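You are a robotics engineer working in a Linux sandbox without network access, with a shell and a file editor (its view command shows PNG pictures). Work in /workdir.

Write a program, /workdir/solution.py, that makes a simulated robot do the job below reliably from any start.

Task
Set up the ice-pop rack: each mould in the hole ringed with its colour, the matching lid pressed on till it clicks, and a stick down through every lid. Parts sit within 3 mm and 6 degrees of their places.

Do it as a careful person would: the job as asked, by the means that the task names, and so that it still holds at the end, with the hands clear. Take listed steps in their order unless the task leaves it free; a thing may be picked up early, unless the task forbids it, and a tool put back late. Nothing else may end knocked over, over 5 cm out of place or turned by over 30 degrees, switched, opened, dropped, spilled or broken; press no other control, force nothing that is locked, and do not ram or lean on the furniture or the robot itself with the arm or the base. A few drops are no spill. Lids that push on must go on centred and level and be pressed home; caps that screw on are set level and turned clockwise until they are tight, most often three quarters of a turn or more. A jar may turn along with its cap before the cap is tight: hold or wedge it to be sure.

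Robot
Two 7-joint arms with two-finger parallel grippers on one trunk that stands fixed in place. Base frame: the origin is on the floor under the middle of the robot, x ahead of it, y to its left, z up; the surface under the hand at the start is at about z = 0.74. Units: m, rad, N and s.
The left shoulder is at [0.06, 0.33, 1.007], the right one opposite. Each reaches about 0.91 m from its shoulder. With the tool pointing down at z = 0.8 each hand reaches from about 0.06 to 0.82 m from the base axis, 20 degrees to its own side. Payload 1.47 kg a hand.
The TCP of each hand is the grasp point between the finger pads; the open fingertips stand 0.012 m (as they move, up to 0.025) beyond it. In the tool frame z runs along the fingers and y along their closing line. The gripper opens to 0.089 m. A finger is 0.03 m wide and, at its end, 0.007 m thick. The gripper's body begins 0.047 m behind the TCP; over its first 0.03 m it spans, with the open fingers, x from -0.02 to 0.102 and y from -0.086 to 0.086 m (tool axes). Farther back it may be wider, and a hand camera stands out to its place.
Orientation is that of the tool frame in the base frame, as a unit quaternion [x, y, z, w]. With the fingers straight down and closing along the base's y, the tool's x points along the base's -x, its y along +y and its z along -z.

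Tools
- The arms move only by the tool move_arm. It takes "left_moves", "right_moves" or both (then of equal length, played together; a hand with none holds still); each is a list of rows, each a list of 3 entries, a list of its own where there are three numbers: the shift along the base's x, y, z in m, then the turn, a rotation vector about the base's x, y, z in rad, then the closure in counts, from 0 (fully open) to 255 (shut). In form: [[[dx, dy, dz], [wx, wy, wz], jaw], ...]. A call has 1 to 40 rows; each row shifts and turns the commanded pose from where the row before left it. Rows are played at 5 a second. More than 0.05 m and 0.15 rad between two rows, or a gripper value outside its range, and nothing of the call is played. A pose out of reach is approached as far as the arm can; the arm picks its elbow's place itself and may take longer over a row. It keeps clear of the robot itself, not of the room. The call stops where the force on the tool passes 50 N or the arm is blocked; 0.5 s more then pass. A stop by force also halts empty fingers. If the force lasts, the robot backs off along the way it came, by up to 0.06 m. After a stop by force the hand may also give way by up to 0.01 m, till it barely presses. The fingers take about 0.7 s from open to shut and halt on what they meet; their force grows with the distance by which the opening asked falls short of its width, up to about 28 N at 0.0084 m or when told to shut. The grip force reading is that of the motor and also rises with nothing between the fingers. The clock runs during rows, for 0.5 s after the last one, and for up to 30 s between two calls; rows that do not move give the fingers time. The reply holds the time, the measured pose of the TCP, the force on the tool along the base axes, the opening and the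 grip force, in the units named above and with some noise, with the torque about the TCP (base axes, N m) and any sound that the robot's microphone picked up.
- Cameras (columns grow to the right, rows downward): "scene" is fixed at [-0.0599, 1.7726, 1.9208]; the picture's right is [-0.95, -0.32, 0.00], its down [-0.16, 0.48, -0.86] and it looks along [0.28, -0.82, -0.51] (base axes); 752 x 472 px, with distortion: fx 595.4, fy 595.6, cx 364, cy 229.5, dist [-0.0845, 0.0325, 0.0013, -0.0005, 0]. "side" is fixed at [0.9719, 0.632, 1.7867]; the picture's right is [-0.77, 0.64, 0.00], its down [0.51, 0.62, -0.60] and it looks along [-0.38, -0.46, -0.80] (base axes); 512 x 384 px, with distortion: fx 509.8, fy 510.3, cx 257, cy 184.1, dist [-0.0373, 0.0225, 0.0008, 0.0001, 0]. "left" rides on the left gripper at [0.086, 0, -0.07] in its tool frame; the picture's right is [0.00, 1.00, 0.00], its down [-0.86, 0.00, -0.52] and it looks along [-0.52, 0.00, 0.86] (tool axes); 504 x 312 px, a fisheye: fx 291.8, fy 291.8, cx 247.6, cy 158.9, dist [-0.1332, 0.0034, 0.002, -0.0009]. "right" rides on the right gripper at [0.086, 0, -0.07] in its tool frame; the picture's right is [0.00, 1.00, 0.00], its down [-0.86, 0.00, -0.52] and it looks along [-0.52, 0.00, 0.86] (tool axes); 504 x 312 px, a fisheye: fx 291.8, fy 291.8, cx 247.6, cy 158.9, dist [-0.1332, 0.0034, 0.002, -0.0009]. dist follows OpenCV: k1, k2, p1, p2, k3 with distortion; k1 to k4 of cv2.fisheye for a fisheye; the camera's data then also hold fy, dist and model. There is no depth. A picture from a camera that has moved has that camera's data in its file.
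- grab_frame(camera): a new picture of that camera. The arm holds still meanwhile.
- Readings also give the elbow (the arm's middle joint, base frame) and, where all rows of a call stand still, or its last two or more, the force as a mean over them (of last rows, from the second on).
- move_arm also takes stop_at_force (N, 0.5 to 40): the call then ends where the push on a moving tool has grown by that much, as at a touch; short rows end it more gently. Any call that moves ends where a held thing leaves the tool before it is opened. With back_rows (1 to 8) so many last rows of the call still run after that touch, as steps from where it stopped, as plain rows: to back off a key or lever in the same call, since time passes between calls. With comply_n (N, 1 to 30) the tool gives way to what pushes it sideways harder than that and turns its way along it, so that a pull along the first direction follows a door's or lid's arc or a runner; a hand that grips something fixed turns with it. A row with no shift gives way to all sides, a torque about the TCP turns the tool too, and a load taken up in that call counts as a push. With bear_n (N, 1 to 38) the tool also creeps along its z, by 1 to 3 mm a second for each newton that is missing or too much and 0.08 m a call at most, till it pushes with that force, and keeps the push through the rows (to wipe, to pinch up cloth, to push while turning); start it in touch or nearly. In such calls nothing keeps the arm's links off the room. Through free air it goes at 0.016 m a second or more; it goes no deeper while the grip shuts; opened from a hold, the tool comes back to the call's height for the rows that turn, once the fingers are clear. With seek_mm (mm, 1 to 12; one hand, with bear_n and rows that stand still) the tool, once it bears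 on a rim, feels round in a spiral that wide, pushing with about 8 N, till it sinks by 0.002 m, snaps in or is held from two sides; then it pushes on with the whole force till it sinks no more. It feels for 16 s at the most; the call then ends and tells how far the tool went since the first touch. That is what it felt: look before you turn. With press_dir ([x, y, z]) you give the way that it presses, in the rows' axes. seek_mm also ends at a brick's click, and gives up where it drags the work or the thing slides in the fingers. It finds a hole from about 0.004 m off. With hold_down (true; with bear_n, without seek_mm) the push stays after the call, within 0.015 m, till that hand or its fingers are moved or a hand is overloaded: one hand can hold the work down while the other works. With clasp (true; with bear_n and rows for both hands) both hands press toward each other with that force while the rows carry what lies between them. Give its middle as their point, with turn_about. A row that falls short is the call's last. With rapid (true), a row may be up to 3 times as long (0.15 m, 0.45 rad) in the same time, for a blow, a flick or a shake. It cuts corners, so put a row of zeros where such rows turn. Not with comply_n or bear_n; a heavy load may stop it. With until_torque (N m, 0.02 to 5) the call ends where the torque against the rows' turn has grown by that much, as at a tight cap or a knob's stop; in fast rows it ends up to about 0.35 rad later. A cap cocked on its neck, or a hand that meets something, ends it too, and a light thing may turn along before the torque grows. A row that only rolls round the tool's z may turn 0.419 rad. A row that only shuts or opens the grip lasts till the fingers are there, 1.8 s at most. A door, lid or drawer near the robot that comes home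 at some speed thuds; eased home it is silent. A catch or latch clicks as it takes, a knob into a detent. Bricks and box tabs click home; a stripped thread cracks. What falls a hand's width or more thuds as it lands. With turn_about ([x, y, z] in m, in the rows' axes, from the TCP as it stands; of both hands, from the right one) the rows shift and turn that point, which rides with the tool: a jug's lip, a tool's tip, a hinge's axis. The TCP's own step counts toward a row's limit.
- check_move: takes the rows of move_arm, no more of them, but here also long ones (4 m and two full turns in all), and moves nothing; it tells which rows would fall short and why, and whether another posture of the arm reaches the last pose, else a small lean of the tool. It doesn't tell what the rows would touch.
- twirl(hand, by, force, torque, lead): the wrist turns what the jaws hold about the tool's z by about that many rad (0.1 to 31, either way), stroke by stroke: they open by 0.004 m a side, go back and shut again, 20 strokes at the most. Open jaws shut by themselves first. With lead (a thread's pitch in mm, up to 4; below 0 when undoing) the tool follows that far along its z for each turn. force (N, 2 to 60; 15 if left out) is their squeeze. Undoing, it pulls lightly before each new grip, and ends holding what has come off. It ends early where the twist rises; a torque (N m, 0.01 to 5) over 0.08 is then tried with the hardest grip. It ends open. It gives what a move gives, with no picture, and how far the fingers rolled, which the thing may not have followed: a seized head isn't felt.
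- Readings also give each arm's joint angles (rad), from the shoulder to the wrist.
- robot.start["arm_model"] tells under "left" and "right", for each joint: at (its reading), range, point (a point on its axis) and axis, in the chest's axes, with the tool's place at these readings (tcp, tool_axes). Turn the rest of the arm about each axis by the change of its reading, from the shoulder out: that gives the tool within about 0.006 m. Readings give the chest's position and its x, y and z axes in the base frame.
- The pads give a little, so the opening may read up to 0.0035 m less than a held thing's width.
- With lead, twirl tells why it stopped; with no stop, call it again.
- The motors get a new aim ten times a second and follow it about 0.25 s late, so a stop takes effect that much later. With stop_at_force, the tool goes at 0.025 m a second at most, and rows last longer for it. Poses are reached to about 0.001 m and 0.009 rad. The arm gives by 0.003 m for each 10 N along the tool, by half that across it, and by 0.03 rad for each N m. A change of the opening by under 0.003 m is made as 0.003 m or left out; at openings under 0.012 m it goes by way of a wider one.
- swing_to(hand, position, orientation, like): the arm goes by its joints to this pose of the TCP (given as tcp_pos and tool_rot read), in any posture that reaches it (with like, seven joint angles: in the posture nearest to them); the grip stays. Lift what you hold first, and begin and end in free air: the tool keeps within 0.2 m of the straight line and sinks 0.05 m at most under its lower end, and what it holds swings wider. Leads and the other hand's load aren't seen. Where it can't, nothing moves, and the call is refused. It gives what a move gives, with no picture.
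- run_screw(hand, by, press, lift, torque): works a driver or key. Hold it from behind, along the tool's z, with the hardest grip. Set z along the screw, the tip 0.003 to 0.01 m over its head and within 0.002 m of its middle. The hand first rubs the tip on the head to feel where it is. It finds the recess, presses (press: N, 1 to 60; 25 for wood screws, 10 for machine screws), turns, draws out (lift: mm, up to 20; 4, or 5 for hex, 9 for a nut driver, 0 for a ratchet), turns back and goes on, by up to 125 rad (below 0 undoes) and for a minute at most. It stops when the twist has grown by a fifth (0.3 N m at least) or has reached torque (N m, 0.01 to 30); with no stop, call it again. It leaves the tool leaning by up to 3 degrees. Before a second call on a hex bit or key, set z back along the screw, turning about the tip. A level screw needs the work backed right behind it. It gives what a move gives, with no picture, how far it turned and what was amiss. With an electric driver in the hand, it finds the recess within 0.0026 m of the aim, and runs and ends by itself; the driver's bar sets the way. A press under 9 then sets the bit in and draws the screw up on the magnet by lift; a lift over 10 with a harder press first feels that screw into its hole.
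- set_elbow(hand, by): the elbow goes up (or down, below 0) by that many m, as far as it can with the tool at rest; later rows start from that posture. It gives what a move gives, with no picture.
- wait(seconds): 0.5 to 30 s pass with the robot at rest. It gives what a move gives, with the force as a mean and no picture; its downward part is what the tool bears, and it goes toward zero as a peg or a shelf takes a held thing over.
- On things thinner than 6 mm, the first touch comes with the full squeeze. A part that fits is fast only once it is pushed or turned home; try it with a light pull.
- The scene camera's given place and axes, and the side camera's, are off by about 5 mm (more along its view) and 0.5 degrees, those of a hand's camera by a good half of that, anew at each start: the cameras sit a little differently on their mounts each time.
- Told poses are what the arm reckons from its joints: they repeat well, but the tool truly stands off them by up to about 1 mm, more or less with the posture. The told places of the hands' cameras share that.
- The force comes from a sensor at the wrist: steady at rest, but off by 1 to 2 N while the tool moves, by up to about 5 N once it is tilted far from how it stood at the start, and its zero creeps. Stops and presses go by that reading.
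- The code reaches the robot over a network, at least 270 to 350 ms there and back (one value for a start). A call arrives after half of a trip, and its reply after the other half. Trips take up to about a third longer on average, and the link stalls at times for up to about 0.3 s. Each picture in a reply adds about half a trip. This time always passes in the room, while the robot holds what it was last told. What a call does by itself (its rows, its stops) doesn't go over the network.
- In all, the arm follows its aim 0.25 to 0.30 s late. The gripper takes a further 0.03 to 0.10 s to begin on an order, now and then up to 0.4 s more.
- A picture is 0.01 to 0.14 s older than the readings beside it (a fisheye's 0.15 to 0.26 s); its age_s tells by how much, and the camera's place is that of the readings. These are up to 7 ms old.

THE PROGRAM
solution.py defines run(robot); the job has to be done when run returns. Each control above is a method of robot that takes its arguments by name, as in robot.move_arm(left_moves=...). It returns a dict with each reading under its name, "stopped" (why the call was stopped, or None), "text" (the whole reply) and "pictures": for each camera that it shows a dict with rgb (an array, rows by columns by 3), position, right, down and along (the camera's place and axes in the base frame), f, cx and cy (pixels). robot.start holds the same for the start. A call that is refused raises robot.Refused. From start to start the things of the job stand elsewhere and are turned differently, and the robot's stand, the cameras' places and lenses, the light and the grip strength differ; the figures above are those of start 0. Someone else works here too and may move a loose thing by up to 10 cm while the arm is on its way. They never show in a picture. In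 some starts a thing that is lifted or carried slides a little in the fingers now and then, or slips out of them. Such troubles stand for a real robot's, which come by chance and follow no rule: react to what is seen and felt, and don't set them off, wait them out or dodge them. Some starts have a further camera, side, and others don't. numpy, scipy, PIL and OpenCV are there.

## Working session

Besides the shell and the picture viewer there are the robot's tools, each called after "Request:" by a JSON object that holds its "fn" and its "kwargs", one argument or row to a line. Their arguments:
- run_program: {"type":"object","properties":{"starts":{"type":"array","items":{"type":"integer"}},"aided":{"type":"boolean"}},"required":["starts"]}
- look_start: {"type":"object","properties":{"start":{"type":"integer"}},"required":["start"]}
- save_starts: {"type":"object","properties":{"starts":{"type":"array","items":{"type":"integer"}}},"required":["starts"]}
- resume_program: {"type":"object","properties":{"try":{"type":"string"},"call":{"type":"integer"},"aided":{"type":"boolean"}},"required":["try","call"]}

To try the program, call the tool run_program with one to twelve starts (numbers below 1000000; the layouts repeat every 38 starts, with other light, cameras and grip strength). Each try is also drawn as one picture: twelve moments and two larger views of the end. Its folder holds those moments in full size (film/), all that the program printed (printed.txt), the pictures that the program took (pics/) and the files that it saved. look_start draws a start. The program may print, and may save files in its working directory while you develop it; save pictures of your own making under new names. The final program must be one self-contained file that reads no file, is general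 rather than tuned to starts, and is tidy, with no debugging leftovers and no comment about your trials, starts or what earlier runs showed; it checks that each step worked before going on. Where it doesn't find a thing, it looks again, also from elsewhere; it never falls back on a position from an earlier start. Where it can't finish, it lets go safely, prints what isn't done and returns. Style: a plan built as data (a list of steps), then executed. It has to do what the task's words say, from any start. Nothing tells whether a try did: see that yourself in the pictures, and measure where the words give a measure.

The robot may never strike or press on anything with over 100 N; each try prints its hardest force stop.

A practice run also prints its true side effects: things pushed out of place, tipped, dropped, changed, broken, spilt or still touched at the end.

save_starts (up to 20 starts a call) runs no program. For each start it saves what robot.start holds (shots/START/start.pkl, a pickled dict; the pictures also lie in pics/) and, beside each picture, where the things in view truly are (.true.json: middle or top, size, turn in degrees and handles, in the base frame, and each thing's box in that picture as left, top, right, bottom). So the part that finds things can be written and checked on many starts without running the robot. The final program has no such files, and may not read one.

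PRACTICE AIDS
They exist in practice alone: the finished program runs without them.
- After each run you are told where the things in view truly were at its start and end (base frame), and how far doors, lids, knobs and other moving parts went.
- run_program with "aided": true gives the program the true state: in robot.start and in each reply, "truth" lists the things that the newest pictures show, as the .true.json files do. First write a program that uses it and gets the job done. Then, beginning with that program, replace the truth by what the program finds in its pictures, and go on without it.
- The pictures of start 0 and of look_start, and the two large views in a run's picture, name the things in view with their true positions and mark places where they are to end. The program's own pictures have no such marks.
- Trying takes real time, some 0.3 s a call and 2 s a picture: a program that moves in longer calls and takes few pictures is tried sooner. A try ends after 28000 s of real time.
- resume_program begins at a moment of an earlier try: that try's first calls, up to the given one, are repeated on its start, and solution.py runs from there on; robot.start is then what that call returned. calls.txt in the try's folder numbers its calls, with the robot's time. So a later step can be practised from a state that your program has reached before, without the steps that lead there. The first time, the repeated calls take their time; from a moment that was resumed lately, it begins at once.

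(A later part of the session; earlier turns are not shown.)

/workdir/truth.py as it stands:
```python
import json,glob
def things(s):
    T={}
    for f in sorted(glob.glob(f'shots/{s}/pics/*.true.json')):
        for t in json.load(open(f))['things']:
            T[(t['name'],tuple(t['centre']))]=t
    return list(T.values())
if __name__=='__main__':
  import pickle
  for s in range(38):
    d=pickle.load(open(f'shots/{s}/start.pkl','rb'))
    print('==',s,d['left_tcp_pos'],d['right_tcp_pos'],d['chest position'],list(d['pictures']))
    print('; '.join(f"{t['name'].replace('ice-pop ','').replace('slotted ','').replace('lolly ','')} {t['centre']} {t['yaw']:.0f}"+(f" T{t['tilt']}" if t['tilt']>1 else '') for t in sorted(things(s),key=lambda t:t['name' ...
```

```bash
cd /workdir; cat src/38_search.py src/50_scene.py
```

```text
# ----------------------------------------------------------------- searching pictures

WORK_AREA = np.array([[0.18, -0.85], [1.02, 0.75]])
PATCH = 0.005
LEVELS = TABLE + np.arange(0.001, 0.1, 0.012)
# The radius of a patch that a thing fills, and of a ring round it that it mostly leaves free.
PATCH_RADII = {"mould": (0.018, 0.04), "lid": (0.024, 0.036), "stick": (0.004, 0.014), "stand": (0.012, 0.032)}


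def table_grid(cell, height=TABLE):
    axes = np.meshgrid(*map(np.arange, *WORK_AREA, (cell, cell)), indexing="ij")
    return np.dstack([*axes, np.full(axes[0].shape, height)])


def within_reach(points):
    return np.hypot(points[..., 0] - 0.06, abs(points[..., 1]) - 0.33) < 0.93


def ring_filter(inner, outer):
    radius = norm(np.mgrid[-10:11, -10:11].T) * PATCH
    ring = (radius >= inner) & (radius <= outer)
    return (ring / ring.sum()).astype(np.float32)


class Clues:
    """Where the views show a colour that none of the known things accounts for."""

    def __init__(self, views, colour, known):
        self.layers = []
        for view in views:
            explained = np.isfinite(view.depth_map([thing for thing in known if thing.colour == colour]))
            explained = ndimage.binary_dilation(explained, iterations=2) & view.mask(colour)
            limit = np.where(explained | ~view.usable, 0, np.minimum(view.depth_map(known) + 0.004, 0.75))
            self.layers.append((view, limit, cv2.GaussianBlur(view.mask(colour).astype(np.float32), (0, 0), 1.0)))

    def share(self, points):
        """For each set of points (the last axis but one), how often the views that see them show the colour."""
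        coloured = seen = 0.0
        for view, limit, shade in self.layers:
            pixels = view.project(points)
            visible = norm(points - view.eye) < view.lookup(limit, pixels)
            coloured = coloured + np.mean(visible * view.lookup(shade, pixels), axis=-1)
            seen = seen + np.mean(visible, axis=-1)
        return coloured / (seen + 0.3)

    def top_view(self, height):
        return self.share(table_grid(PATCH, height)[:, :, None]).astype(np.float32)

    def patches(self, kind, heights, count):
        """The points at these heights round which the colour stands out most."""
        inner, outer = PATCH_RADII[kind]
        kernel = ring_filter(0, inner) - ring_filter(outer - 0.005, outer + 0.005)
        points = np.array([table_grid(PATCH, height) for height in heights])
        merit = np.array([cv2.filter2D(self.top_view(height), -1, kernel) for height in heights]) * within_reach(points)
        while count and merit.max() > 0.1:
            point = points[np.unravel_index(merit.argmax(), merit.shape)]
            merit[norm(points - point) < 0.03] = 0
            count -= 1
            yield point

    def climb(self, shape, poses, spread, random):
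        """Breeds the poses toward one whose body lies in the colour in all views; gives its share and that pose."""
        body = shape.middle + 0.92 * (shape.points[::len(shape.points) // 40] - shape.middle)
        for scale in 3.0, 2.0, 1.2, 0.7, 0.0:
            points = np.einsum("nij,pj->npi", poses[:, :3, :3], body) + poses[:, None, :3, 3]
            shares = self.share(points) - 50 * np.maximum(TABLE - 0.001 - points[..., 2].min(1), 0)
            best, parents = shares.max(), poses[np.argsort(-shares)[:8]]
            twists = scale * random.standard_normal((200, 6)) @ spread.T
            poses = np.vstack([parents, jittered(np.repeat(parents, 25, axis=0), twists, shape.middle)])
        return best, poses[0]


def jittered(poses, twists, middle):
    """The poses, each turned about the point of its own frame and shifted."""
    moved = poses.copy()
    moved[:, :3, :3] = Rotation.from_rotvec(twists[:, :3]).as_matrix() @ poses[:, :3, :3]
    moved[:, :3, 3] += twists[:, 3:] + (poses - moved)[:, :3, :3] @ middle
    return moved


def scattered(shape, rest, point, random):
    """Many poses near the point, at any yaw in the given way of resting, or turned any way if none is given."""
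    count = 1200 if rest is None else 300
    twists = np.zeros((count, 6))
    if rest is None:
        twists[:, :3] = Rotation.from_quat(random.standard_normal((count, 4))).as_rotvec()
    else:
        twists[:, 2] = random.uniform(-np.pi, np.pi, count)
    poses = jittered(np.tile(np.eye(4) if rest is None else rest, (count, 1, 1)), twists, shape.middle)
    anchors = shape.middle + 0.25 * random.standard_normal((count, 3)) * np.ptp(shape.corners, axis=0)
    shifts = point - poses[:, :3, 3] - np.einsum("nij,nj->ni", poses[:, :3, :3], anchors)
    poses[:, :3, 3] += shifts * (1, 1, rest is None)
    return poses


def rack_guess(views):
    """The pose at which the coloured rings best agree with the views."""
    kernel = ring_filter(0.022, 0.031) - ring_filter(0.034, 0.044)
    votes = {colour: cv2.filter2D(Clues(views, colour, []).top_view(TABLE + RACK_HEIGHT), -1, kernel)
             for colour in HOLES if colour != "white"}
    guesses = []
    for yaw in np.radians(np.arange(0, 360, 2)):
        total = sum(np.roll(np.sqrt(np.maximum(vote, 0)),
                            -np.round(carry(level(0, 0, 0, yaw), (*HOLES[colour], 0))[:2] / PATCH).astype(int), (0, 1))
                    for colour, vote in votes.items())
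        place = WORK_AREA[0] + PATCH * np.array(np.unravel_index(total.argmax(), total.shape))
        guesses.append((total.max(), level(*place, TABLE, yaw)))
    return max(guesses, key=lambda guess: guess[0])[1]


def spun(pose, count):
    """The pose at evenly spaced turns about its own z."""
    return [pose @ level(0, 0, 0, spin) for spin in np.arange(count) * 2 * np.pi / count]


def refine(views, thing, others, spread=RESTING, any_spin=False, reach=10):
    """Fits the thing from its present pose; gives how well the views then bear it out (0 to 1)."""
    if thing.kind == "mould":
        axis = np.r_[thing.pose[:3, 2], 0, 0, 0]
        spread = spread - np.outer(axis, axis @ spread)
    tries = []
    for thing.pose in spun(thing.pose, 16)[:8] if any_spin and thing.kind == "lid" else [thing.pose]:
        tries.append((snap(views, thing, others, spread, reach), thing.pose))
    thing.pose = max(tries, key=lambda entry: entry[0])[1]
    adjust(views, {thing: spread}, others)
    return support(views, thing, others)


def search(views, thing, others, anyhow=False, near=None):
    """The likeliest pose of the thing, upright on the table or lying anyhow, with its score."""
    clues, shape, random = Clues(views, thing.colour, others), thing.shape, np.random.default_rng(0)
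    rests = [rest_pose(thing.kind, *rest) for rest in RESTS[thing.kind]] + [None] if anyhow else [level(0, 0, TABLE)]
    guesses = []
    heights = LEVELS if anyhow else [TABLE + shape.middle[2]]
    for point in clues.patches(thing.kind, heights, 8) if near is None else [near] * 4:
        for rest in rests:
            if rest is None or point[2] < carry(rest, shape.corners)[:, 2].max() + 0.02:
                spread = LOOSE if rest is None else RESTING
                share, pose = clues.climb(shape, scattered(shape, rest, point, random), spread, random)
                poses = [pose, upended(shape, pose)] if rest is None and thing.kind != "stick" else [pose]
                guesses += [(share, pose, spread) for pose in poses]
    best, tried = (0.0, None), 0
    holders = [other for other in others if other.kind in ("rack", "stand")]
    for _, thing.pose, spread in sorted(guesses, key=lambda guess: -guess[0]):
        if tried < 16 and not any(map(thing.pierces, holders)) and colour_support(views, thing, others) > 0.3:
            tried += 1
            score = refine(views, thing, others, spread, any_spin=True) * (0.85 if spread is LOOSE else 1)
            if score > best[0] and within_reach(thing.middle) and not any(map(thing.pierces, holders)):
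                best = score, thing.pose
    return best


# ----------------------------------------------------------------- the scene

CELL = 0.01
FAINT, FOUND, SURE = 0.23, 0.33, 0.5
SEATS = {"mould": 0.01, "lid": 0.075, "stick": 0.013}
SEATED = np.diag([0.02, 0.02, 0.04, 0.001, 0.001, 0.001])


class Scene:
    """What is known of the things on the table, and the two arms that look at them."""

    def __init__(self, robot):
        self.robot = robot
        self.arms = left, right = Arm(robot, "left"), Arm(robot, "right")
        left.other, right.other = right, left
        self.rack = Thing("rack", "grey")
        self.stands = [Thing("stand", "wood") for _ in range(2)]
        self.moulds = {colour: Thing("mould", colour) for colour in HOLES}
        self.lids = {colour: Thing("lid", colour) for colour in HOLES}
        self.sticks = [Thing("stick", "wood") for _ in HOLES]
        self.parts = [*self.lids.values(), *self.moulds.values(), *self.sticks]
        self.seated = {}
        self.room = np.ones(table_grid(CELL).shape[:2])

    def things(self, but=None):
        return [t for t in (self.rack, *self.stands, *self.parts) if t.pose is not None and t is not but]

    def look(self, arm):
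        return View(self.robot.grab_frame(camera=arm.side)["pictures"][arm.side], arm)

    def has(self, kind, colour):
        return any(part.kind == kind and hole == colour for part, hole in self.seated.items())

    def topmost(self):
        """For each hole that holds anything, the part that went in last."""
        return {colour: part for part, colour in self.seated.items()}

    def open_lids(self):
        return [colour for colour, part in self.topmost().items() if part.kind == "lid"]

    def place_of(self, kind, colour):
        """Where a part belongs: a stick in line with its lid's slot, the others in line with the rack."""
        yaw = yaw_of(self.lids[colour].pose) - yaw_of(self.rack.pose) if kind == "stick" else 0.0
        return self.rack.pose @ level(*HOLES[colour], SEATS[kind], yaw)

    def stand_of(self, stick):
        """The stand that the stick is upright in, if any."""
        for stand in self.stands:
            if stand.pose is not None and abs(stick.pose[2, 2]) > 0.98 and stand.distance(stick.middle - 0.04 * UP) < 0:
                return stand
        return None

    def move(self, holder, pose):
        """Gives the rack or a stand a new pose, and moves along what sits in it."""
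        inside = self.seated if holder is self.rack else [
            stick for stick in self.things() if stick.kind == "stick" and self.stand_of(stick) is holder]
        for part in inside:
            part.pose = pose @ inverse(holder.pose) @ part.pose
        holder.pose = pose

    def refitted(self, holder, views):
        """A copy of the rack or a stand, where the views show it."""
        ghost = Thing(holder.kind, holder.colour, level(*holder.pose[:2, 3], TABLE, yaw_of(holder.pose)))
        snap(views, ghost, self.things(holder), SLIGHT)
        adjust(views, {ghost: SLIGHT}, self.things(holder))
        return ghost

    def track(self, holder, views):
        """Fits the rack or a stand anew; tells whether it is still about where it was."""
        ghost, others = self.refitted(holder, views), self.things(holder)
        if edge_support(views, ghost, others) > 0.65:
            self.move(holder, ghost.pose)
        return edge_support(views, ghost, others, unseen=1.0) > 0.72

    def rack_views(self, arm):
        """The hand's view of the rack, and that of the other hand if it watches, brought in line by the rack."""
        views = [self.look(arm)]
        if not self.track(self.rack, views):
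            raise Setback("the rack is not where it was")
        if not arm.other.parked:
            view = self.look(arm.other)
            view.tool = self.rack.pose @ inverse(self.refitted(self.rack, [view]).pose) @ view.tool
            views.append(view)
        return views

    def sits(self, part, colour, views):
        """Whether the views show the part at its place in that hole; if so, it takes that pose."""
        place = self.place_of(part.kind, colour)
        if part.kind == "stick":
            if not shows_stick(views[0], place):
                return False
            part.pose = place
            return True
        seat, top = level(*place[:3, 3], yaw_of(part.pose)), 2 * part.shape.middle * UP
        ghost = Thing(part.kind, part.colour, seat)
        score = refine(views, ghost, self.things(part), SEATED)
        if score < FAINT or norm(carry(ghost.pose, top) - carry(seat, top)) > 0.006 or lean_of(ghost.pose) > 0.1:
            return False
        part.pose = level(*place[:3, 3], yaw_of(ghost.pose))
        return True

    def moved_part(self, view):
        """A loose part that the view should show plainly and does not, if there is one."""
        others = self.things()
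        for part in others:
            if part.kind in ("mould", "lid") and part not in self.seated and norm(part.middle - view.eye) < 0.35:
                if Edges(view, part, others, 1).count > 50 and colour_support([view], part, others) < 0.1:
                    return part
        return None

    def map_room(self, views):
        """Notes how far each cell of the table is from anything that is neither table nor a thing of the job."""
        points = table_grid(CELL).reshape(-1, 3)
        table, visible = np.zeros((2, len(points)), bool)
        for view in views:
            table |= view.lookup(ndimage.binary_erosion(view.mask("table")), view.project(points))
            visible |= view.sees(points, self.things())
        near_things = np.min([thing.distance(points) for thing in self.things()], axis=0) < 0.012
        foreign = (visible & ~table & ~near_things & (points[:, 0] > 0.28)).reshape(self.room.shape)
        foreign = ndimage.binary_opening(foreign, np.ones((4, 4)))
        self.room = CELL * (ndimage.distance_transform_edt(~foreign) - ndimage.distance_transform_edt(foreign) - 0.5)

    def room_at(self, points):
        """The distance to foreign things, which lean away from the robot as the instruction card does."""
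        feet = points[..., :2] - (points[..., 2:] - TABLE) * (0.3, 0)
        index = ((feet - WORK_AREA[0]) / CELL).reshape(-1, 2).T
        return ndimage.map_coordinates(self.room, index, order=1, mode="nearest").reshape(feet.shape[:-1])

    def find_rack(self, views, arms=()):
        """Looks for the rack all over the table; with arms, also sets right how their cameras sit."""
        ghost, mounts = Thing("rack", "grey", rack_guess(views)), [arm.mount for arm in self.arms]
        inside = [Thing(part.kind, part.colour, ghost.pose @ inverse(self.rack.pose) @ part.pose) for part in self.seated]
        adjust(views, {ghost: RESTING}, inside, (7, 5, 4, 3, 2, 1.5), arms)
        if edge_support(views, ghost, inside) < 0.45:
            for arm, mount in zip(self.arms, mounts):
                arm.mount = mount
            return False
        self.move(self.rack, ghost.pose)
        return True

    def find_upright(self, things, views):
        for thing in things:
            score, pose = search(views, thing, self.things(thing))
            thing.pose = pose if score > FOUND else None

    def fill_slots(self, views):
        """Takes the sticks that are seen in the stands for those that are missing."""
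        slots = [stand.pose @ level(x, 0, 0.01) for stand in self.stands if stand.pose is not None for x in SLOTS]
        missing = [stick for stick in self.sticks if stick.pose is None]
        for pose in slots:
            if missing and support(views, Thing("stick", "wood", pose), self.things()) > FAINT:
                missing.pop(0).pose = pose

    def first_sight(self, views):
        """Finds the things that stand on the table, and with them how the cameras sit on the hands."""
        if self.find_rack(views, self.arms):
            self.find_upright(self.stands, views)
            self.fill_slots(views)
            self.find_upright([*self.lids.values(), *self.moulds.values()], views)
            for stick in self.sticks:
                stick.pose = None
            adjust(views, dict.fromkeys(self.things(), RESTING), self.things(), (6, 5, 4, 3, 2, 2, 1.5, 1.5), self.arms)
            self.map_room(views)
            self.take_stock(views)

    def take_stock(self, views):
        """Checks all that was known against new views, and forgets what is not there any more."""
        if not self.track(self.rack, views) and not self.find_rack(views):
            raise Setback("the rack is nowhere to be seen")
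        for stick in self.sticks:
            if stick.pose is not None and self.stand_of(stick):
                stick.pose = None
        self.find_upright([stand for stand in self.stands if stand.pose is None or not self.track(stand, views)], views)
        for part in self.parts:
            if part.pose is not None and part not in self.seated and refine(views, part, self.things()) < SURE:
                part.pose = None
        self.fill_slots(views)
```

```bash
cd /workdir; cat src/60_plan.py
```

```text
# ----------------------------------------------------------------- choosing hand and grip

FINGER_HALF_WIDTH = 0.015
MAX_LEAN = np.radians(64)
SLANTS = {"stick": [(54, 90), (54, 0)]}
STOPOVER_COST = 3.0
IMPOSSIBLE = 1000.0


@functools.cache
def finger_points(opening):
    """Points on the outside of the fingers, in the tool frame."""
    half, tip = opening * 500, tip_length(opening) * 1000
    return np.vstack([box((-15, -7.5, 0, 7.5, 15), (-half - out, half + out), (tip - back,))
                      for out, back in ((0, 0), (7, 0), (14.5, 7), (0, 15), (15, 20), (0, 30), (17, 35))]) / 1000


@functools.cache
def body_points(opening):
    """Points on the outside of the links, the palm, the camera and the wrist, in the tool frame."""
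    half, tip = opening * 500, tip_length(opening) * 1000
    angles = np.linspace(0, 2 * np.pi, 12, endpoint=False)
    parts = [box((-20, 0, 20), np.linspace(-1, 1, 5) * (half + 30), (tip - 48,)),
             box((-22, 0, 22), np.linspace(-1, 1, 7) * min(half + 50, 86), (-47, -77)),
             box((45, 75, 102), (-30, 0, 30), (-47, -75, -100))]
    parts += [np.c_[52 * np.cos(angles), 60 * np.sin(angles), np.full(12, z)] for z in range(-90, -300, -40)]
    return np.vstack(parts) / 1000


def fingers_at(corner, tilt, opening):
    """The tilted tool, with the lower corner of its fingertips (their middle if level) at the given x and z."""
    pose = tool_pose((0, 0, 0), 0, tilt)
    lowest = carry(pose, (np.sign(tilt) * FINGER_HALF_WIDTH, 0, tip_length(opening)))
    return shifted(pose, (np.sign(tilt) * corner[0], 0, corner[1]) - lowest)


class Grip:
    """A way to hold a part: the tool's pose in its frame, and the opening of the fingers on it and round it."""

    def __init__(self, frame, corner, tilt, width, gap, cost=0.0, skims=False):
        self.tool = frame @ fingers_at(corner, tilt, width)
        self.tilt, self.width, self.opening, self.cost, self.skims = tilt, width, width + 2 * gap, cost, skims


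@functools.cache
def grips_for(kind):
    """Grips from either end, with the fingers tilted against the part's axis in steps."""
    upright, crosswise, grips = np.eye(4), level(0, 0, 0, np.pi / 2), []
    from_below = upended(SHAPES[kind], upright)
    for tilt in np.radians(np.arange(-90, 91, 9)):
        past_axis = np.interp(abs(tilt), np.radians([11, 27, 45, 63, 72]), [-0.015, -0.006, -0.001, 0.006, 0.009])
        if kind == "mould":
            grips += [Grip(upright, (past_axis, 0.056), tilt, 0.0466, 0.008),
                      Grip(from_below, (past_axis - 0.004 * np.sin(abs(tilt)), 0.052), tilt, 0.038, 0.01)]
        elif kind == "lid":
            grips += [Grip(upright, (past_axis, 0.002), tilt, 0.0535, 0.007),
                      Grip(from_below, (past_axis, 0.006), tilt, 0.0535, 0.007)]
        else:
            for frame, width, depth, cost in (upright, 0.002, 0.004, 0.0), (crosswise, 0.01, 0.0008, 1.0):
                gap = (0.02 - width) / 2
                grips += [Grip(frame, (past_axis, 0.092), tilt, width, gap, cost)]
                for place in (0.105, 0.085, 0.065) if abs(tilt) > 0.7 else ():
                    corner = (depth, place) - 2 * FINGER_HALF_WIDTH * np.array([np.cos(tilt), np.sin(abs(tilt))])
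                    grips += [Grip(frame, corner, tilt, width, gap, cost + 3.0, skims=True)]
    return grips


def lift_height(scene, part, pose):
    """How far the part, lying at the pose, has to rise to get clear of what stands round it."""
    ghost = Thing(part.kind, part.colour, pose)
    foot = np.r_[ghost.middle[:2], TABLE]
    tops = [other.heights[1] for other in scene.things(part)
            if other.distance(foot) < 0.07 and not other.kind == part.kind == "stick"]
    return max([0.02] + [top - ghost.heights[0] for top in tops]) + 0.012


def crowding(gaps):
    return (np.maximum(0.012 - gaps, 0) / 0.005) ** 2 + 10 * np.maximum(0.001 - gaps, 0) / 0.001


class Stop:
    """A pose of a part, with how awkward it is there for each arm, spin of the part and grip."""

    def __init__(self, scene, part, pose, spin=0.0, colour=None, cost=0.0):
        self.part, self.pose, self.colour, self.arms = part, pose, colour, scene.arms
        if part.kind == "stick":
            self.twins = np.array(spun(pose, 2) + spun(upended(part.shape, pose), 2))
        else:
            self.twins = np.array(spun(pose @ level(0, 0, 0, spin), 24))
        self.costs = cost + np.array([self.awkwardness(scene, arm) for arm in scene.arms])

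    def awkwardness(self, scene, arm):
        grips = grips_for(self.part.kind)
        tools = self.twins[:, None] @ np.array([grip.tool for grip in grips])
        fingers = np.array([finger_points(grip.opening) for grip in grips])
        lowest = np.einsum("sgj,gpj->sgp", tools[..., 2, :3], fingers).min(-1) + tools[..., 2, 3]
        able = (tools[..., 2, 2] < -np.cos(MAX_LEAN)) & (abs(tools[..., 2, 1]) < 0.2) & (lowest > TABLE - 0.001)
        lifted = rigid(shift=UP * lift_height(scene, self.part, self.pose))
        able[able] = arm.reaches(tools[able]) & arm.reaches(lifted @ tools[able])
        costs = np.full(able.shape, IMPOSSIBLE)
        if not able.any():
            return costs
        tools, bodies = tools[able], np.array([body_points(grip.opening) for grip in grips])
        hands = np.concatenate([fingers, bodies], axis=1)[np.nonzero(able)[1]]
        points = np.einsum("nij,npj->npi", tools[:, :3, :3], hands) + tools[:, None, :3, 3]
        gaps = [scene.room_at(points).min(1) - 0.004, points[:, fingers.shape[1]:, 2].min(1) - TABLE]
        gaps += [other.distance(points).min(1) for other in scene.things(self.part)
                 if other.distance(self.pose[:3, 3]) < 0.32]
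        stretch, roll = arm.posture(tools)[:2]
        off_centre, lean, camera_low = abs(roll - np.pi), np.arccos(-tools[:, 2, 2].clip(-1, 1)), tools[:, 2, 0] < 0
        misses = sum((norm(tools[:, :3, 3] - miss[:3, 3]) < 0.02) & (dot(tools[:, :3, :3], miss[:3, :3]).sum(-1) > 2.9)
                     for miss in arm.misses)
        costs[able] = (crowding(np.array(gaps)).sum(0) + (lean / 0.64) ** 2 * (1 + camera_low) + 3.0 * misses
                       + (np.maximum(off_centre - 1.9, 0) / 0.5) ** 2 + 0.1 * off_centre
                       + (np.maximum(stretch - 0.62, 0) / 0.015) ** 2)
        return costs


class Route:
    """The least awkward carry between two stops; if aligned, the part ends at the stop's yaw or half a turn off."""

    def __init__(self, start, end, aligned=False):
        grips = grips_for(start.part.kind)
        total = start.costs[:, :, None] + end.costs[:, None] + [grip.cost for grip in grips]
        if aligned:
            spins = np.arange(len(start.twins))
            total += IMPOSSIBLE * ((spins[:, None] - spins) % (len(spins) // 2) > 0)[..., None]
        self.side, taken, placed, self.choice = np.unravel_index(total.argmin(), total.shape)
        self.cost, self.part, self.arm, self.grip = total.min(), start.part, start.arms[self.side], grips[self.choice]
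        self.hold = inverse(start.twins[taken] @ self.grip.tool) @ start.pose
        self.start, self.goal, self.colour = start.pose, end.twins[placed] @ self.grip.tool @ self.hold, end.colour

    def way_out(self, scene):
        """Where to lay the part down if it can't be brought to its place; a stick may be let go aslant."""
        stops = stopovers(scene, self.part, RESTS[self.part.kind] + SLANTS.get(self.part.kind, []))
        costs = np.array([stop.costs[self.side, :, self.choice] for stop in stops])
        if not stops or costs.min() >= IMPOSSIBLE:
            return self.start
        stop, placed = np.unravel_index(costs.argmin(), costs.shape)
        return stops[stop].twins[placed] @ self.grip.tool @ self.hold


def stopovers(scene, part, rests):
    """Ways to lay the part down at the places with most room that both arms reach."""
    points = table_grid(CELL).reshape(-1, 3)
    points = points[points[:, 0] > 0.35]
    space = np.min([scene.room_at(points)] + [other.distance(points) for other in scene.things(part)], axis=0)
    farther = np.max([norm((points - arm.shoulder)[:, :2]) for arm in scene.arms], axis=0)
    merit = 3 * np.minimum(space, 0.1) - 0.5 * np.maximum(farther, 0.65) - 0.2 * abs(points[:, 0] - 0.48)
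    merit[space < part.shape.radius + 0.008] = -np.inf
    poses = []
    while merit.max() > -np.inf and len(poses) < 60:
        spot = points[merit.argmax()]
        merit[norm(points - spot) < 0.09] = -np.inf
        for lean, spin in rests:
            yaws = np.radians(np.arange(0, 360, 40)) if lean % 180 else [0.0]
            poses += [level(*spot[:2], 0, yaw) @ rest_pose(part.kind, lean, spin) for yaw in yaws]
    return [Stop(scene, part, pose, cost=lean_of(pose)) for pose in poses]


def plan_carry(scene, part, colours):
    """The next carry on the easiest way, direct or by stopovers, to the part's place in one of the holes."""
    spin = np.arctan2(part.pose[2, 1], part.pose[2, 0]) if abs(part.pose[2, 2]) < 0.99 else 0.0
    if part.kind == "stick":
        part.pose = part.pose @ level(0, 0, 0, wrap(spin, np.pi / 2))
    start = Stop(scene, part, part.pose, spin)
    ends = [Stop(scene, part, raised(scene.place_of(part.kind, colour), short), spin, colour, 100 * short)
            for colour in colours for short in ((0, 0.012) if part.kind == "stick" else (0,))]
    best = min((Route(start, end, part.kind == "lid") for end in ends), key=lambda route: route.cost)
    total = best.cost
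    stops = stopovers(scene, part, RESTS[part.kind]) if total > 2 * STOPOVER_COST else []
    if stops:
        to_go = np.array([min(Route(stop, end).cost for end in ends) for stop in stops]) + STOPOVER_COST
        between = np.array([[Route(a, b).cost for b in stops] for a in stops]) + STOPOVER_COST
        for _ in range(2):
            to_go = np.minimum(to_go, (between + to_go).min(1))
        for stop, rest in zip(stops, to_go):
            route = Route(start, stop)
            if route.cost + rest < total:
                best, total = route, route.cost + rest
    if total >= IMPOSSIBLE:
        part.pose = None
        raise Setback(f"no hand can bring the {part} to its place")
    return best


def choose_stick(scene, sticks, colours, colour):
    """The stick for the lid of that colour when all are shared out, with the easiest ones taken first."""
    starts = [Stop(scene, stick, stick.pose) for stick in sticks]
    ends = [Stop(scene, sticks[0], scene.place_of("stick", other)) for other in colours]
    costs = np.array([[Route(start, end).cost for start in starts] for end in ends])
    row = colours.index(colour)
    costs[row] *= 2
    return sticks[dict(zip(*linear_sum_assignment(costs))).get(row, costs[row].argmin())]
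```

```bash
cd /workdir; cat src/70_job.py; cat sum.sh; cat lib.py
```

```text
# ----------------------------------------------------------------- moving about and looking

# Where the left hand looks from (x, y, yaw in degrees); the right hand mirrors it.
LOOKOUTS = [(0.58, 0.17, 35), (0.56, 0.15, 125), (0.58, 0.15, 215), (0.54, 0.17, 295)]
FURTHER_LOOKOUTS = [(0.5, 0.42, 90), (0.62, 0.45, 190), (0.42, 0.2, 240), (0.68, 0.3, 315)]
LOOKOUT_HEIGHT = 1.05
CLEAR_HEIGHT = TABLE + 0.145


def close_up(point, yaw):
    return tool_pose((*point[:2], CLEAR_HEIGHT + 0.04), yaw) @ rigid(shift=(0.04, 0, 0))


class Crew:
    """The two arms, of which one works over the table while the other waits at its side."""

    def __init__(self, robot):
        self.scene = Scene(robot)
        self.first_views = [View(robot.start["pictures"][arm.side], arm) for arm in self.scene.arms]

    def kept_clear(self, arm, pose):
        """The pose, drawn toward the shoulder till the hand can turn there without touching anything tall."""
        for _ in range(8):
            if pose[0, 3] > 0.6 and self.scene.room_at(pose[:3, 3]) < 0.13:
                pose = shifted(pose, 0.02 * unit((arm.shoulder - pose[:3, 3]) * (1, 1, 0)))
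        return pose

    def travel(self, arm, target, jaw=None, cramped=False):
        """Goes up, across above everything on the table, and down to the target; by touch if it is cramped there."""
        points = np.vstack([finger_points(SHUT), body_points(OPEN)])
        if arm.load:
            points = np.vstack([points, carry(arm.hold, arm.load.shape.corners)])
        hang = max(-(points @ pose[2, :3]).min() for pose in (arm.pose, target))
        ends = [raised(pose, max(0, CLEAR_HEIGHT + max(hang, 0.04) - pose[2, 3])) for pose in (arm.pose, target)]
        arm.parked = False
        if jaw is not None:
            arm.go(ends[0])
            arm.jaw = jaw
        arm.go(ends[0], self.kept_clear(arm, ends[0]), self.kept_clear(arm, ends[1]), ends[1])
        arm.raise_elbow()
        arm.descend(target, cramped)

    def park(self, arm):
        if not arm.parked:
            point = np.array([0.38, 0.52 * arm.sign, LOOKOUT_HEIGHT])
            self.travel(arm, tool_pose(point, arm.bearing(point) + np.clip(arm.roll, 1.6, 4.7)))
            arm.parked = True

    def post_watch(self, arm):
        """Brings the other hand to where it sees the held part from the side, as squarely as it can."""
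        other, places = arm.other, []
        for azimuth, askance in itertools.product(np.radians(np.arange(30, 181, 15)) * other.sign, (0, -0.6, 0.6)):
            side = np.array([np.cos(azimuth), np.sin(azimuth), 0.0])
            pose = tool_pose((0, 0, 0), azimuth + np.pi + askance, 0.5)
            pose = shifted(pose, arm.load.middle + 0.31 * side + 0.17 * UP - carry(pose, other.mount[:3, 3]))
            hands = carry(pose, body_points(OPEN)), carry(arm.pose, body_points(arm.opening))
            if other.reaches(pose) and self.scene.room_at(hands[0]).min() > 0.03 and cdist(*hands).min() > 0.07:
                places.append((abs(side @ arm.pose[:3, 1]) + 0.4 * abs(side[1]) - 0.1 * abs(askance), pose))
        for _, pose in sorted(places, key=lambda place: -place[0]):
            if other.can_go(pose):
                with contextlib.suppress(Setback):
                    self.travel(other, pose, OPEN)
                return

    def look_from(self, arm, poses):
        """Views from poses that are given in the order of their yaw."""
        self.park(arm.other)
        views = []
        for pose in sorted(poses, key=lambda pose: arm.posture(pose)[1], reverse=bool(arm.roll > np.pi)):
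            self.travel(arm, arm.drawn_in(self.kept_clear(arm, pose)), OPEN)
            views.append(self.scene.look(arm))
        return views

    def look_round(self, lookouts):
        return [view for arm in sorted(self.scene.arms, key=lambda arm: arm.parked) for view in self.look_from(
            arm, [tool_pose((x, y * arm.sign, LOOKOUT_HEIGHT), np.radians(yaw * arm.sign)) for x, y, yaw in lookouts])]

    def nearer_arm(self, point):
        return min(self.scene.arms, key=lambda arm: norm(point - arm.shoulder) + 0.05 * arm.parked)

    def look_at(self, point):
        """Close views of the point from two sides."""
        arm = self.nearer_arm(point)
        return self.look_from(arm, [close_up(point, arm.bearing(point) + roll) for roll in np.radians([105, 255])])

    def look_into(self, place):
        """A close view of a place in the rack, aslant so that a stick shows both its face and its lean."""
        arm = self.nearer_arm(place[:3, 3])
        poses = np.array([close_up(place[:3, 3], yaw_of(place) + yaw) for yaw in np.radians([45, 135, 225, 315])])
        stretch, roll = arm.posture(poses)[:2]
        effort = 40 * np.maximum(stretch, MAX_STRETCH) + abs(roll - arm.roll) + 9 * (abs(roll - np.pi) > 2.4)
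        return self.look_from(arm, [poses[effort.argmin()]])

    def confirm(self, part, colour, views=()):
        """Checks that the part sits in that hole, if need be from close by; if it does not, it counts as lost."""
        scene = self.scene
        place = scene.place_of(part.kind, colour)
        if views and scene.sits(part, colour, views) or scene.sits(part, colour, self.look_into(place)):
            scene.seated[part] = colour
        else:
            scene.seated.pop(part, None)
            part.pose = None
        return part in scene.seated

    def inspect(self, colour):
        """Checks from close by that what went last into that hole is still in place."""
        part = self.scene.topmost().get(colour)
        if part:
            self.confirm(part, colour)

    def hunt(self, part, views):
        """Looks for a part however it may lie, and checks what it finds from close by."""
        if part.kind == "stick" and any(self.confirm(part, colour) for colour in self.scene.open_lids()):
            return
        decoys = []
        for _ in range(3):
            _, part.pose = search(views, part, self.scene.things(part) + decoys, anyhow=True)
            if part.pose is None:
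                return
            spot = part.middle
            close = self.look_at(spot)
            views += close
            _, pose = search(views, part, self.scene.things(part) + decoys, anyhow=True, near=spot)
            part.pose = pose
            if pose is not None and support(close, part, self.scene.things()) > (FOUND + SURE) / 2:
                return
            decoys += [Thing(part.kind, part.colour, pose)] if pose is not None else []
        part.pose = None

    def survey(self):
        """Brings the scene up to date, going to further places while something is missing."""
        scene, views = self.scene, self.first_views
        self.first_views, known = [], scene.rack.pose is not None
        for lookouts in LOOKOUTS, FURTHER_LOOKOUTS:
            views += self.look_round(lookouts)
            if scene.rack.pose is None:
                scene.first_sight(views)
            elif known and lookouts is LOOKOUTS:
                scene.take_stock(views)
                for colour, part in scene.topmost().items():
                    if part.kind != "stick":
                        self.confirm(part, colour, views)
            for part in scene.parts:
                if part.pose is None and scene.rack.pose is not None:
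                    self.hunt(part, views)
            if all(part.pose is not None for part in scene.parts):
                break
        if scene.rack.pose is None:
            raise Setback("the rack is nowhere to be seen")
        scene.map_room(views)


# ----------------------------------------------------------------- handling

HOVER, LAST_LOOK, AIM_HEIGHT = 0.075, 0.03, 0.013
ENTRY = {"mould": 0.05, "lid": 0.01, "stick": 0.081}
LID_TOP, PRESS_OPENING = 0.012, 0.041
SLIDES = list(itertools.product((0, -1, 1, -2, 2), (0, -2, 2)))
CRAMPED, ATTEMPTS = 12.0, 5


def held_spread(arm, scale):
    """The ways that a part can sit differently between the pads; the scale widens those in which it can slide."""
    part, none = arm.load, np.zeros(3)
    closing, axis = arm.pose[:3, 1], part.pose[:3, 2]
    across = np.cross(closing, axis)
    lever = part.middle - carry(arm.pose, (0, 0, 0.015))
    turns = [0.01 * scale * closing, 0.006 * across, (0.04 if part.kind == "lid" else 0.005) * axis]
    shifts = [0.0003 * scale * axis, (0.0006 + 0.0002 * scale) * across, 0.0005 * closing]
    return np.array([np.r_[turn, np.cross(turn, lever)] for turn in turns] + [np.r_[none, s] for s in shifts]).T


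class Job(Crew):
    def __init__(self, robot):
        super().__init__(robot)
        self.route, self.fresh, self.silent_lids = None, False, []

    def locate(self, arm, part):
        """Checks in a new picture that the part and its neighbours are where they were, and fits it anew."""
        scene, view = self.scene, self.scene.look(arm)
        stand = scene.stand_of(part) if part.kind == "stick" else None
        if not (scene.track(stand, [view]) if stand else refine([view], part, scene.things()) > FOUND / 2):
            part.pose = None
            raise Setback(f"the {part} is not where it was")
        moved = None if self.fresh else scene.moved_part(view)
        if moved:
            raise Setback(f"the {moved} is not where it was")

    def pick(self, route):
        arm, part, grip = route.arm, route.part, route.grip
        to_tool = inverse(route.hold)
        self.park(arm.other)
        arm.misses.append(part.pose @ to_tool)
        self.travel(arm, raised(part.pose @ to_tool, HOVER), grip.opening, route.cost > CRAMPED)
        self.locate(arm, part)
        arm.descend(raised(part.pose @ to_tool, LAST_LOOK), route.cost > CRAMPED)
        self.locate(arm, part)
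        if grip.skims:
            arm.feel(raised(part.pose @ to_tool, 0.005), 3.0)
            left = arm.feel(raised(part.pose @ to_tool, -0.008), 2.0, 0.001) - 0.008
        else:
            left = arm.feel(part.pose @ to_tool, 4.0, 0.006)
        if left > 0.004:
            raise Setback(f"the fingers met something on their way to the {part}")
        arm.set_jaw(SHUT)
        if abs(arm.opening - grip.width) > 0.0035 or arm.opening < 0.0008:
            raise Setback(f"the fingers did not close on the {part}")
        astray = np.eye(4) if grip.skims else inverse(arm.pose) @ part.pose @ to_tool
        arm.hold = rigid(turn_of(astray) * (0, 1, 0), astray[:3, 3] * (1, 0, 1)) @ route.hold
        route.start, arm.load, arm.grasp = part.pose, part, arm.opening
        arm.go(raised(arm.pose, lift_height(self.scene, part, part.pose)), stride=0.02)
        arm.misses.pop()

    def check_load(self, arm, views):
        """Finds how the part sits in the fingers now; a slide has to show clearly, and a stick's from the side."""
        part, others, expected, middle = arm.load, self.scene.things(), arm.load.pose, arm.load.middle
        wide = held_spread(arm, 10)
        adjust(views, {part: held_spread(arm, 1)}, others)
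        fits = [(edge_support(views, part, others) + 0.04, part.pose)]
        for turn, shift in SLIDES if part.kind != "stick" or len(views) > 1 else ():
            part.pose = twisted(expected, turn * wide[:, 0] + shift * wide[:, 3], middle)
            snap(views[-1:], part, others, wide * (0.3, 1, 1, 1, 1, 1), reach=24)
            snap(views[-1:], part, others, held_spread(arm, 4))
            adjust(views, {part: held_spread(arm, 4)}, others)
            if part.apart(expected) > 0.002:
                fits.append((edge_support(views, part, others) - 4 * part.apart(expected), part.pose))
        part.pose = max(fits, key=lambda fit: fit[0])[1]
        arm.hold = inverse(arm.pose) @ part.pose

    def aim(self, arm, in_rack):
        """Brings the held part just above its place, going by pictures of both; gives the tool's pose at that place."""
        part = arm.load
        for _ in range(4):
            before = part.pose
            self.check_load(arm, self.scene.rack_views(arm))
            target = self.scene.rack.pose @ in_rack @ inverse(arm.hold)
            arm.go(raised(target, ENTRY[part.kind] + AIM_HEIGHT), stride=0.015)
            if part.apart(before) < 0.003:
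                break
        return target

    def lower_mould(self, arm, target):
        arm.settle(raised(target, ENTRY["mould"] + 0.005))
        return arm.feel(raised(target, 0.0005), 4.0) < 0.012

    def lower_lid(self, arm, target):
        arm.settle(raised(target, ENTRY["lid"] + 0.002))
        if arm.feel(target, 3.0, 0.002) > 0.0045:
            arm.seek()
        return arm.pose[2, 3] - target[2, 3] < 0.0045 and norm((target - arm.pose)[:2, 3]) < 0.005

    def lower_stick(self, arm, target):
        arm.settle(raised(target, ENTRY["stick"] + 0.004))
        return arm.feel(raised(target, 0.001), 2.5, 0.004) < 0.012

    def press_home(self, arm, lid, tilt):
        """Presses on the lid's ring with both fingertips, harder and harder, till it clicks."""
        seat = self.scene.place_of("lid", lid.colour)[:3, 3]
        on_top = level(*seat, yaw_of(arm.pose @ rigid((0, tilt - np.pi, 0)))) @ fingers_at((0, LID_TOP), tilt, PRESS_OPENING)
        arm.go(raised(on_top, 0.012), stride=0.025)
        arm.set_jaw(PRESS_OPENING)
        arm.feel(raised(on_top, -0.004), 3.0, 0.003)
        for force in 18, 30, 40:
            if not arm.clicked:
                arm.feel(raised(arm.pose, -0.025), force, 0.001)

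    def let_go(self, arm, opening):
        arm.load = None
        arm.set_jaw(opening)

    def put(self, route):
        """Brings the held part into the rack, lets go of it and checks that it sits."""
        scene, arm, part = self.scene, route.arm, route.part
        lower = {"mould": self.lower_mould, "lid": self.lower_lid, "stick": self.lower_stick}[part.kind]
        in_rack, arm.heard = inverse(scene.rack.pose) @ route.goal, ""
        arm.misses.append(route.goal @ inverse(arm.hold))
        self.travel(arm, raised(route.goal @ inverse(arm.hold), ENTRY[part.kind] + AIM_HEIGHT))
        for _ in range(3):
            if part.kind == "stick":
                self.post_watch(arm)
            target = self.aim(arm, in_rack)
            self.park(arm.other)
            if lower(arm, target):
                break
            arm.go(raised(target, ENTRY[part.kind] + AIM_HEIGHT), stride=0.025)
        else:
            raise Setback(f"the {part} does not go into its place")
        self.let_go(arm, route.grip.opening)
        if part.kind == "lid" and not arm.clicked:
            self.press_home(arm, part, route.grip.tilt)
        arm.go(raised(arm.pose, HOVER), stride=0.025)
        if part.kind == "lid" and not arm.clicked:
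            self.silent_lids.append(part)
            if self.silent_lids.count(part) < 3:
                raise Setback(f"the {part} did not click")
        elif part in self.silent_lids:
            self.silent_lids = [lid for lid in self.silent_lids if lid is not part]
        if not self.confirm(part, route.colour, () if part.kind == "stick" else scene.rack_views(arm)):
            raise Setback(f"the {part} does not sit at its place")
        arm.misses.pop()

    def set_down(self, route, pose):
        """Lowers the held part onto the table at the pose, and lets go of it."""
        arm, part = route.arm, route.part
        height = lift_height(self.scene, part, pose)
        self.park(arm.other)
        self.travel(arm, raised(pose @ inverse(arm.hold), height))
        self.check_load(arm, [self.scene.look(arm)])
        target = pose @ inverse(arm.hold)
        arm.settle(raised(target, height))
        arm.feel(raised(target, 0.004), 3.0)
        arm.feel(raised(target, -0.003), 2.5, 0.002)
        self.let_go(arm, route.grip.opening)
        part.pose = pose
        arm.go(raised(arm.pose, HOVER), stride=0.025)

    def next_route(self, kind, colour):
        scene = self.scene
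        if kind != "stick":
            part = (scene.moulds if kind == "mould" else scene.lids)[colour]
            return plan_carry(scene, part, [colour]) if part.pose is not None else None
        colours = scene.open_lids()
        sticks = [stick for stick in scene.sticks if stick.pose is not None and stick not in scene.seated]
        strays = [stick for stick in sticks if not scene.stand_of(stick) and stick.tries < ATTEMPTS]
        if strays:
            return plan_carry(scene, strays[0], colours)
        return plan_carry(scene, choose_stick(scene, sticks, colours, colour), [colour]) if sticks else None

    def recover(self):
        """Lays down what is still held, draws the hand up and looks at everything again."""
        route, self.route = self.route, None
        if route:
            arm = route.arm
            with contextlib.suppress(Setback):
                if arm.load:
                    self.set_down(route, route.way_out(self.scene))
            self.let_go(arm, max(route.grip.opening, min(arm.opening + 0.01, OPEN)))
        self.survey()
        self.fresh = True

    def fit(self, kind, colour):
        """Works on one step of the plan till it is done, or has gone wrong too often."""
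        scene, setbacks = self.scene, 0
        below = {"lid": "mould", "stick": "lid"}.get(kind)
        for _ in range(3 * ATTEMPTS):
            if scene.has(kind, colour) or below and not scene.has(below, colour) or setbacks == ATTEMPTS:
                return
            try:
                self.route = route = self.next_route(kind, colour)
                if route is None:
                    return
                self.pick(route)
                if route.colour:
                    self.put(route)
                else:
                    self.set_down(route, route.goal)
                self.route, self.fresh = None, False
            except Setback as why:
                print(f"{colour} {kind}: {why}; looking again")
                setbacks += 1
                if self.route:
                    self.route.part.tries += 1
                self.recover()

    def stand_down(self):
        """Leaves nothing in the hands, and the hands clear of the table."""
        for arm in self.scene.arms:
            with contextlib.suppress(Setback):
                if arm.load:
                    arm.feel(raised(arm.pose, TABLE - arm.load.heights[0]))
            with contextlib.suppress(Setback):
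                if arm.load:
                    self.let_go(arm, min(arm.opening + 0.016, OPEN))
                self.park(arm)


# ----------------------------------------------------------------- the plan

ROUNDS = 3
PLACINGS = [(kind, colour) for kind in ("mould", "lid", "stick") for colour in HOLES]
PLAN = [("survey",), *(("fit", kind, colour) for kind, colour in PLACINGS), *(("inspect", colour) for colour in HOLES)]


def run(robot):
    job = Job(robot)
    for _ in range(ROUNDS):
        try:
            for name, *arguments in PLAN:
                getattr(job, name)(*arguments)
        except Setback as why:
            print(f"interrupted: {why}")
        job.stand_down()
        undone = [placing for placing in PLACINGS if not job.scene.has(*placing)]
        if not undone:
            break
    for kind, colour in undone:
        print(f"not done: the {kind} for the {colour} hole is not in place")
    for lid in set(job.silent_lids):
        print(f"not sure: no click was heard from the {lid}")
#!/bin/bash
# short account of runs
for d in "$@"; do echo "== $d $(grep -c . runs/$d/log.txt) lines, $(tail -1 runs/$d/log.txt)"; grep -n -E "^(HUNT|!!|SETDOWN|SURVEYED|Traceback)|REFUSED|seek_mm|bear_n': 3|cost ([6-9]|[1-9][0-9]+)\.|slid ([3-9]|[1-9][0-9])\." runs/$d/log.txt | cut -c1-${W:-150} | head -${N:-25}; done
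import os; os.environ['OMP_NUM_THREADS']='1'; os.environ['OPENBLAS_NUM_THREADS']='1'
import glob,pickle,time,sys
for _f in sorted(glob.glob('/workdir/src/[0-8]*.py')): exec(compile(open(_f).read(),_f,'exec'))
np.set_printoptions(suppress=True,linewidth=200,precision=2)
from truth import things as true_things
class FakeRobot: pass
def load_survey(s,run='007'):
    d=pickle.load(open(f'/workdir/runs/{run}_start{s}/survey.pkl','rb'))
    r=FakeRobot(); r.start=dict(d['start']); r.start['pictures']={v['side']:v['pic'] for v in d['views'][:2]}
    arms={h:Arm(r,h) for h in('left','right')}; arms['left'].other=arms['right']; arms['right'].other=arms['left']; views=[]; T={}
    for v in d['views']:
        a=arms[v['side']]; a.pose=v['pose']; a.opening=v['opening']; a.fingers=finger_shape(round(a.opening*1000)); a.other.pose=level(0,0,5); views.append(View(v['pic'],a)); views[-1].rgb=v['pic']['rgb']
        for t in v['truth'] or []: T[(t['name'],tuple(t['centre']))]=t
    return r,arms,views,list(T.values())
def mont(ims,cols,out):
    H=max(i.shape[0] for i in ims); W=max(i.shape[1] for i in ims); rows=(len(ims)+cols-1)//cols
    M=np.zeros((rows*H,cols*W,3),np.uint8)
    for k,i in enumerate(ims): M[k//cols*H:k//cols*H+i.shape[0],k%cols*W:k%cols*W+i.shape[1]]=i
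    cv2.imwrite(out,M[:,:,::-1])
def overlay(v,things,s=1,box=None):
    im=cv2.resize(v.rgb,None,fx=s,fy=s,interpolation=cv2.INTER_CUBIC)
    for t in things:
        e=Edges(v,t,things,2)
        for u in (e.pixels+0.5)*s-0.5: cv2.circle(im,tuple(np.round(u*16).astype(int)),8+4*s,(0,255,255),-1,cv2.LINE_AA,4)
    return im if box is None else im[box[1]*s:box[3]*s,box[0]*s:box[2]*s]
def load_scene(s):
    r,arms,views,T=load_survey(s); sc=Scene(r)
    for v in views: v.arm=sc.arms[v.arm.side=='right']
    return sc,views,T

from PIL import Image
def load_run(run):
    """start, list of calls with pictures put back."""
    st,rec=pickle.load(open(f'/workdir/runs/{run}/rec.pkl','rb'))
    files=[f for f in sorted(glob.glob(f'/workdir/runs/{run}/pics/*.png'),key=lambda f:int(os.path.basename(f).split('_')[0])) if not os.path.basename(f).startswith('000')]
    byn={}
    for f in files: byn.setdefault(int(os.path.basename(f).split('_')[0]),[]).append(f)
    grabs=[(kw,r) for n,kw,r in rec if n=='grab_frame']
    assert len(grabs)==len(files),(len(grabs),len(files))
    for (kw,r),f in zip(grabs,files): r['pictures'][kw['camera']]['rgb']=np.array(Image.open(f).convert('RGB')); r['file']=f
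    return st,rec
def run_views(run):
    """A scene at the start, and every picture of the run as a view (numbered from 1, as in the log)."""
    st,rec=load_run(run); r=FakeRobot(); r.start=st; sc=Scene(r); arms={a.side:a for a in sc.arms}
    first=[View(st['pictures'][a.side],a) for a in sc.arms]; views=[None]
    for v,a in zip(first,sc.arms): v.rgb=st['pictures'][a.side]['rgb']
    for n,kw,rep in rec:
        if isinstance(rep,str) or n=='check_move': continue
        if n=='grab_frame':
            p=rep['pictures'][kw['camera']]; v=View(p,arms[kw['camera']]); v.rgb=p['rgb']; v.truth=rep.get('truth'); views.append(v)
        else:
            for a in sc.arms: a.read(rep)
    return sc,first,views
def show(t): return f"{t} {(t.middle*1000).round(1)} lean {np.degrees(lean_of(t.pose)):.1f} axis {t.pose[:3,2]}"
def saved_scene(s):
    r,arms,views,T=load_survey(s); sc=Scene(r)
    poses,sc.room,mounts=pickle.load(open(f'/workdir/v/sceneB{s}.pkl','rb'))
    old=pickle.load(open(f'/workdir/v/scene{s}.pkl','rb'))[0]
    for t,p,o in zip([sc.rack,*sc.stands,*sc.parts],poses.values(),old): t.pose=p if p is not None else o
    return sc
def tell(r):
    a,b=r.start@inverse(r.hold),r.goal@inverse(r.hold)
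    L=lambda t:'%+.0f'%(np.degrees(np.arccos(-t[2,2].clip(-1,1)))*(1 if t[2,0]<0 else -1))
    return f"{r.arm.side[0]}{L(a)}>{L(b)}{'s' if r.grip.skims else ''}{'' if r.colour else '@%.0f'%np.degrees(lean_of(r.goal))}:{r.cost:.0f}"
def state(run,key,sc):
    S=pickle.load(open(f'/workdir/runs/{run}/states.pkl','rb'))[key]
    things=[sc.rack,*sc.stands,*sc.parts]
    for t,p in zip(things,S['poses']): t.pose=p
    sc.seated={things[i]:c for i,c in S['seated']}; sc.room=S['room']
    for a,(m,g,p,j) in zip(sc.arms,S['arms']): a.mount=m
```

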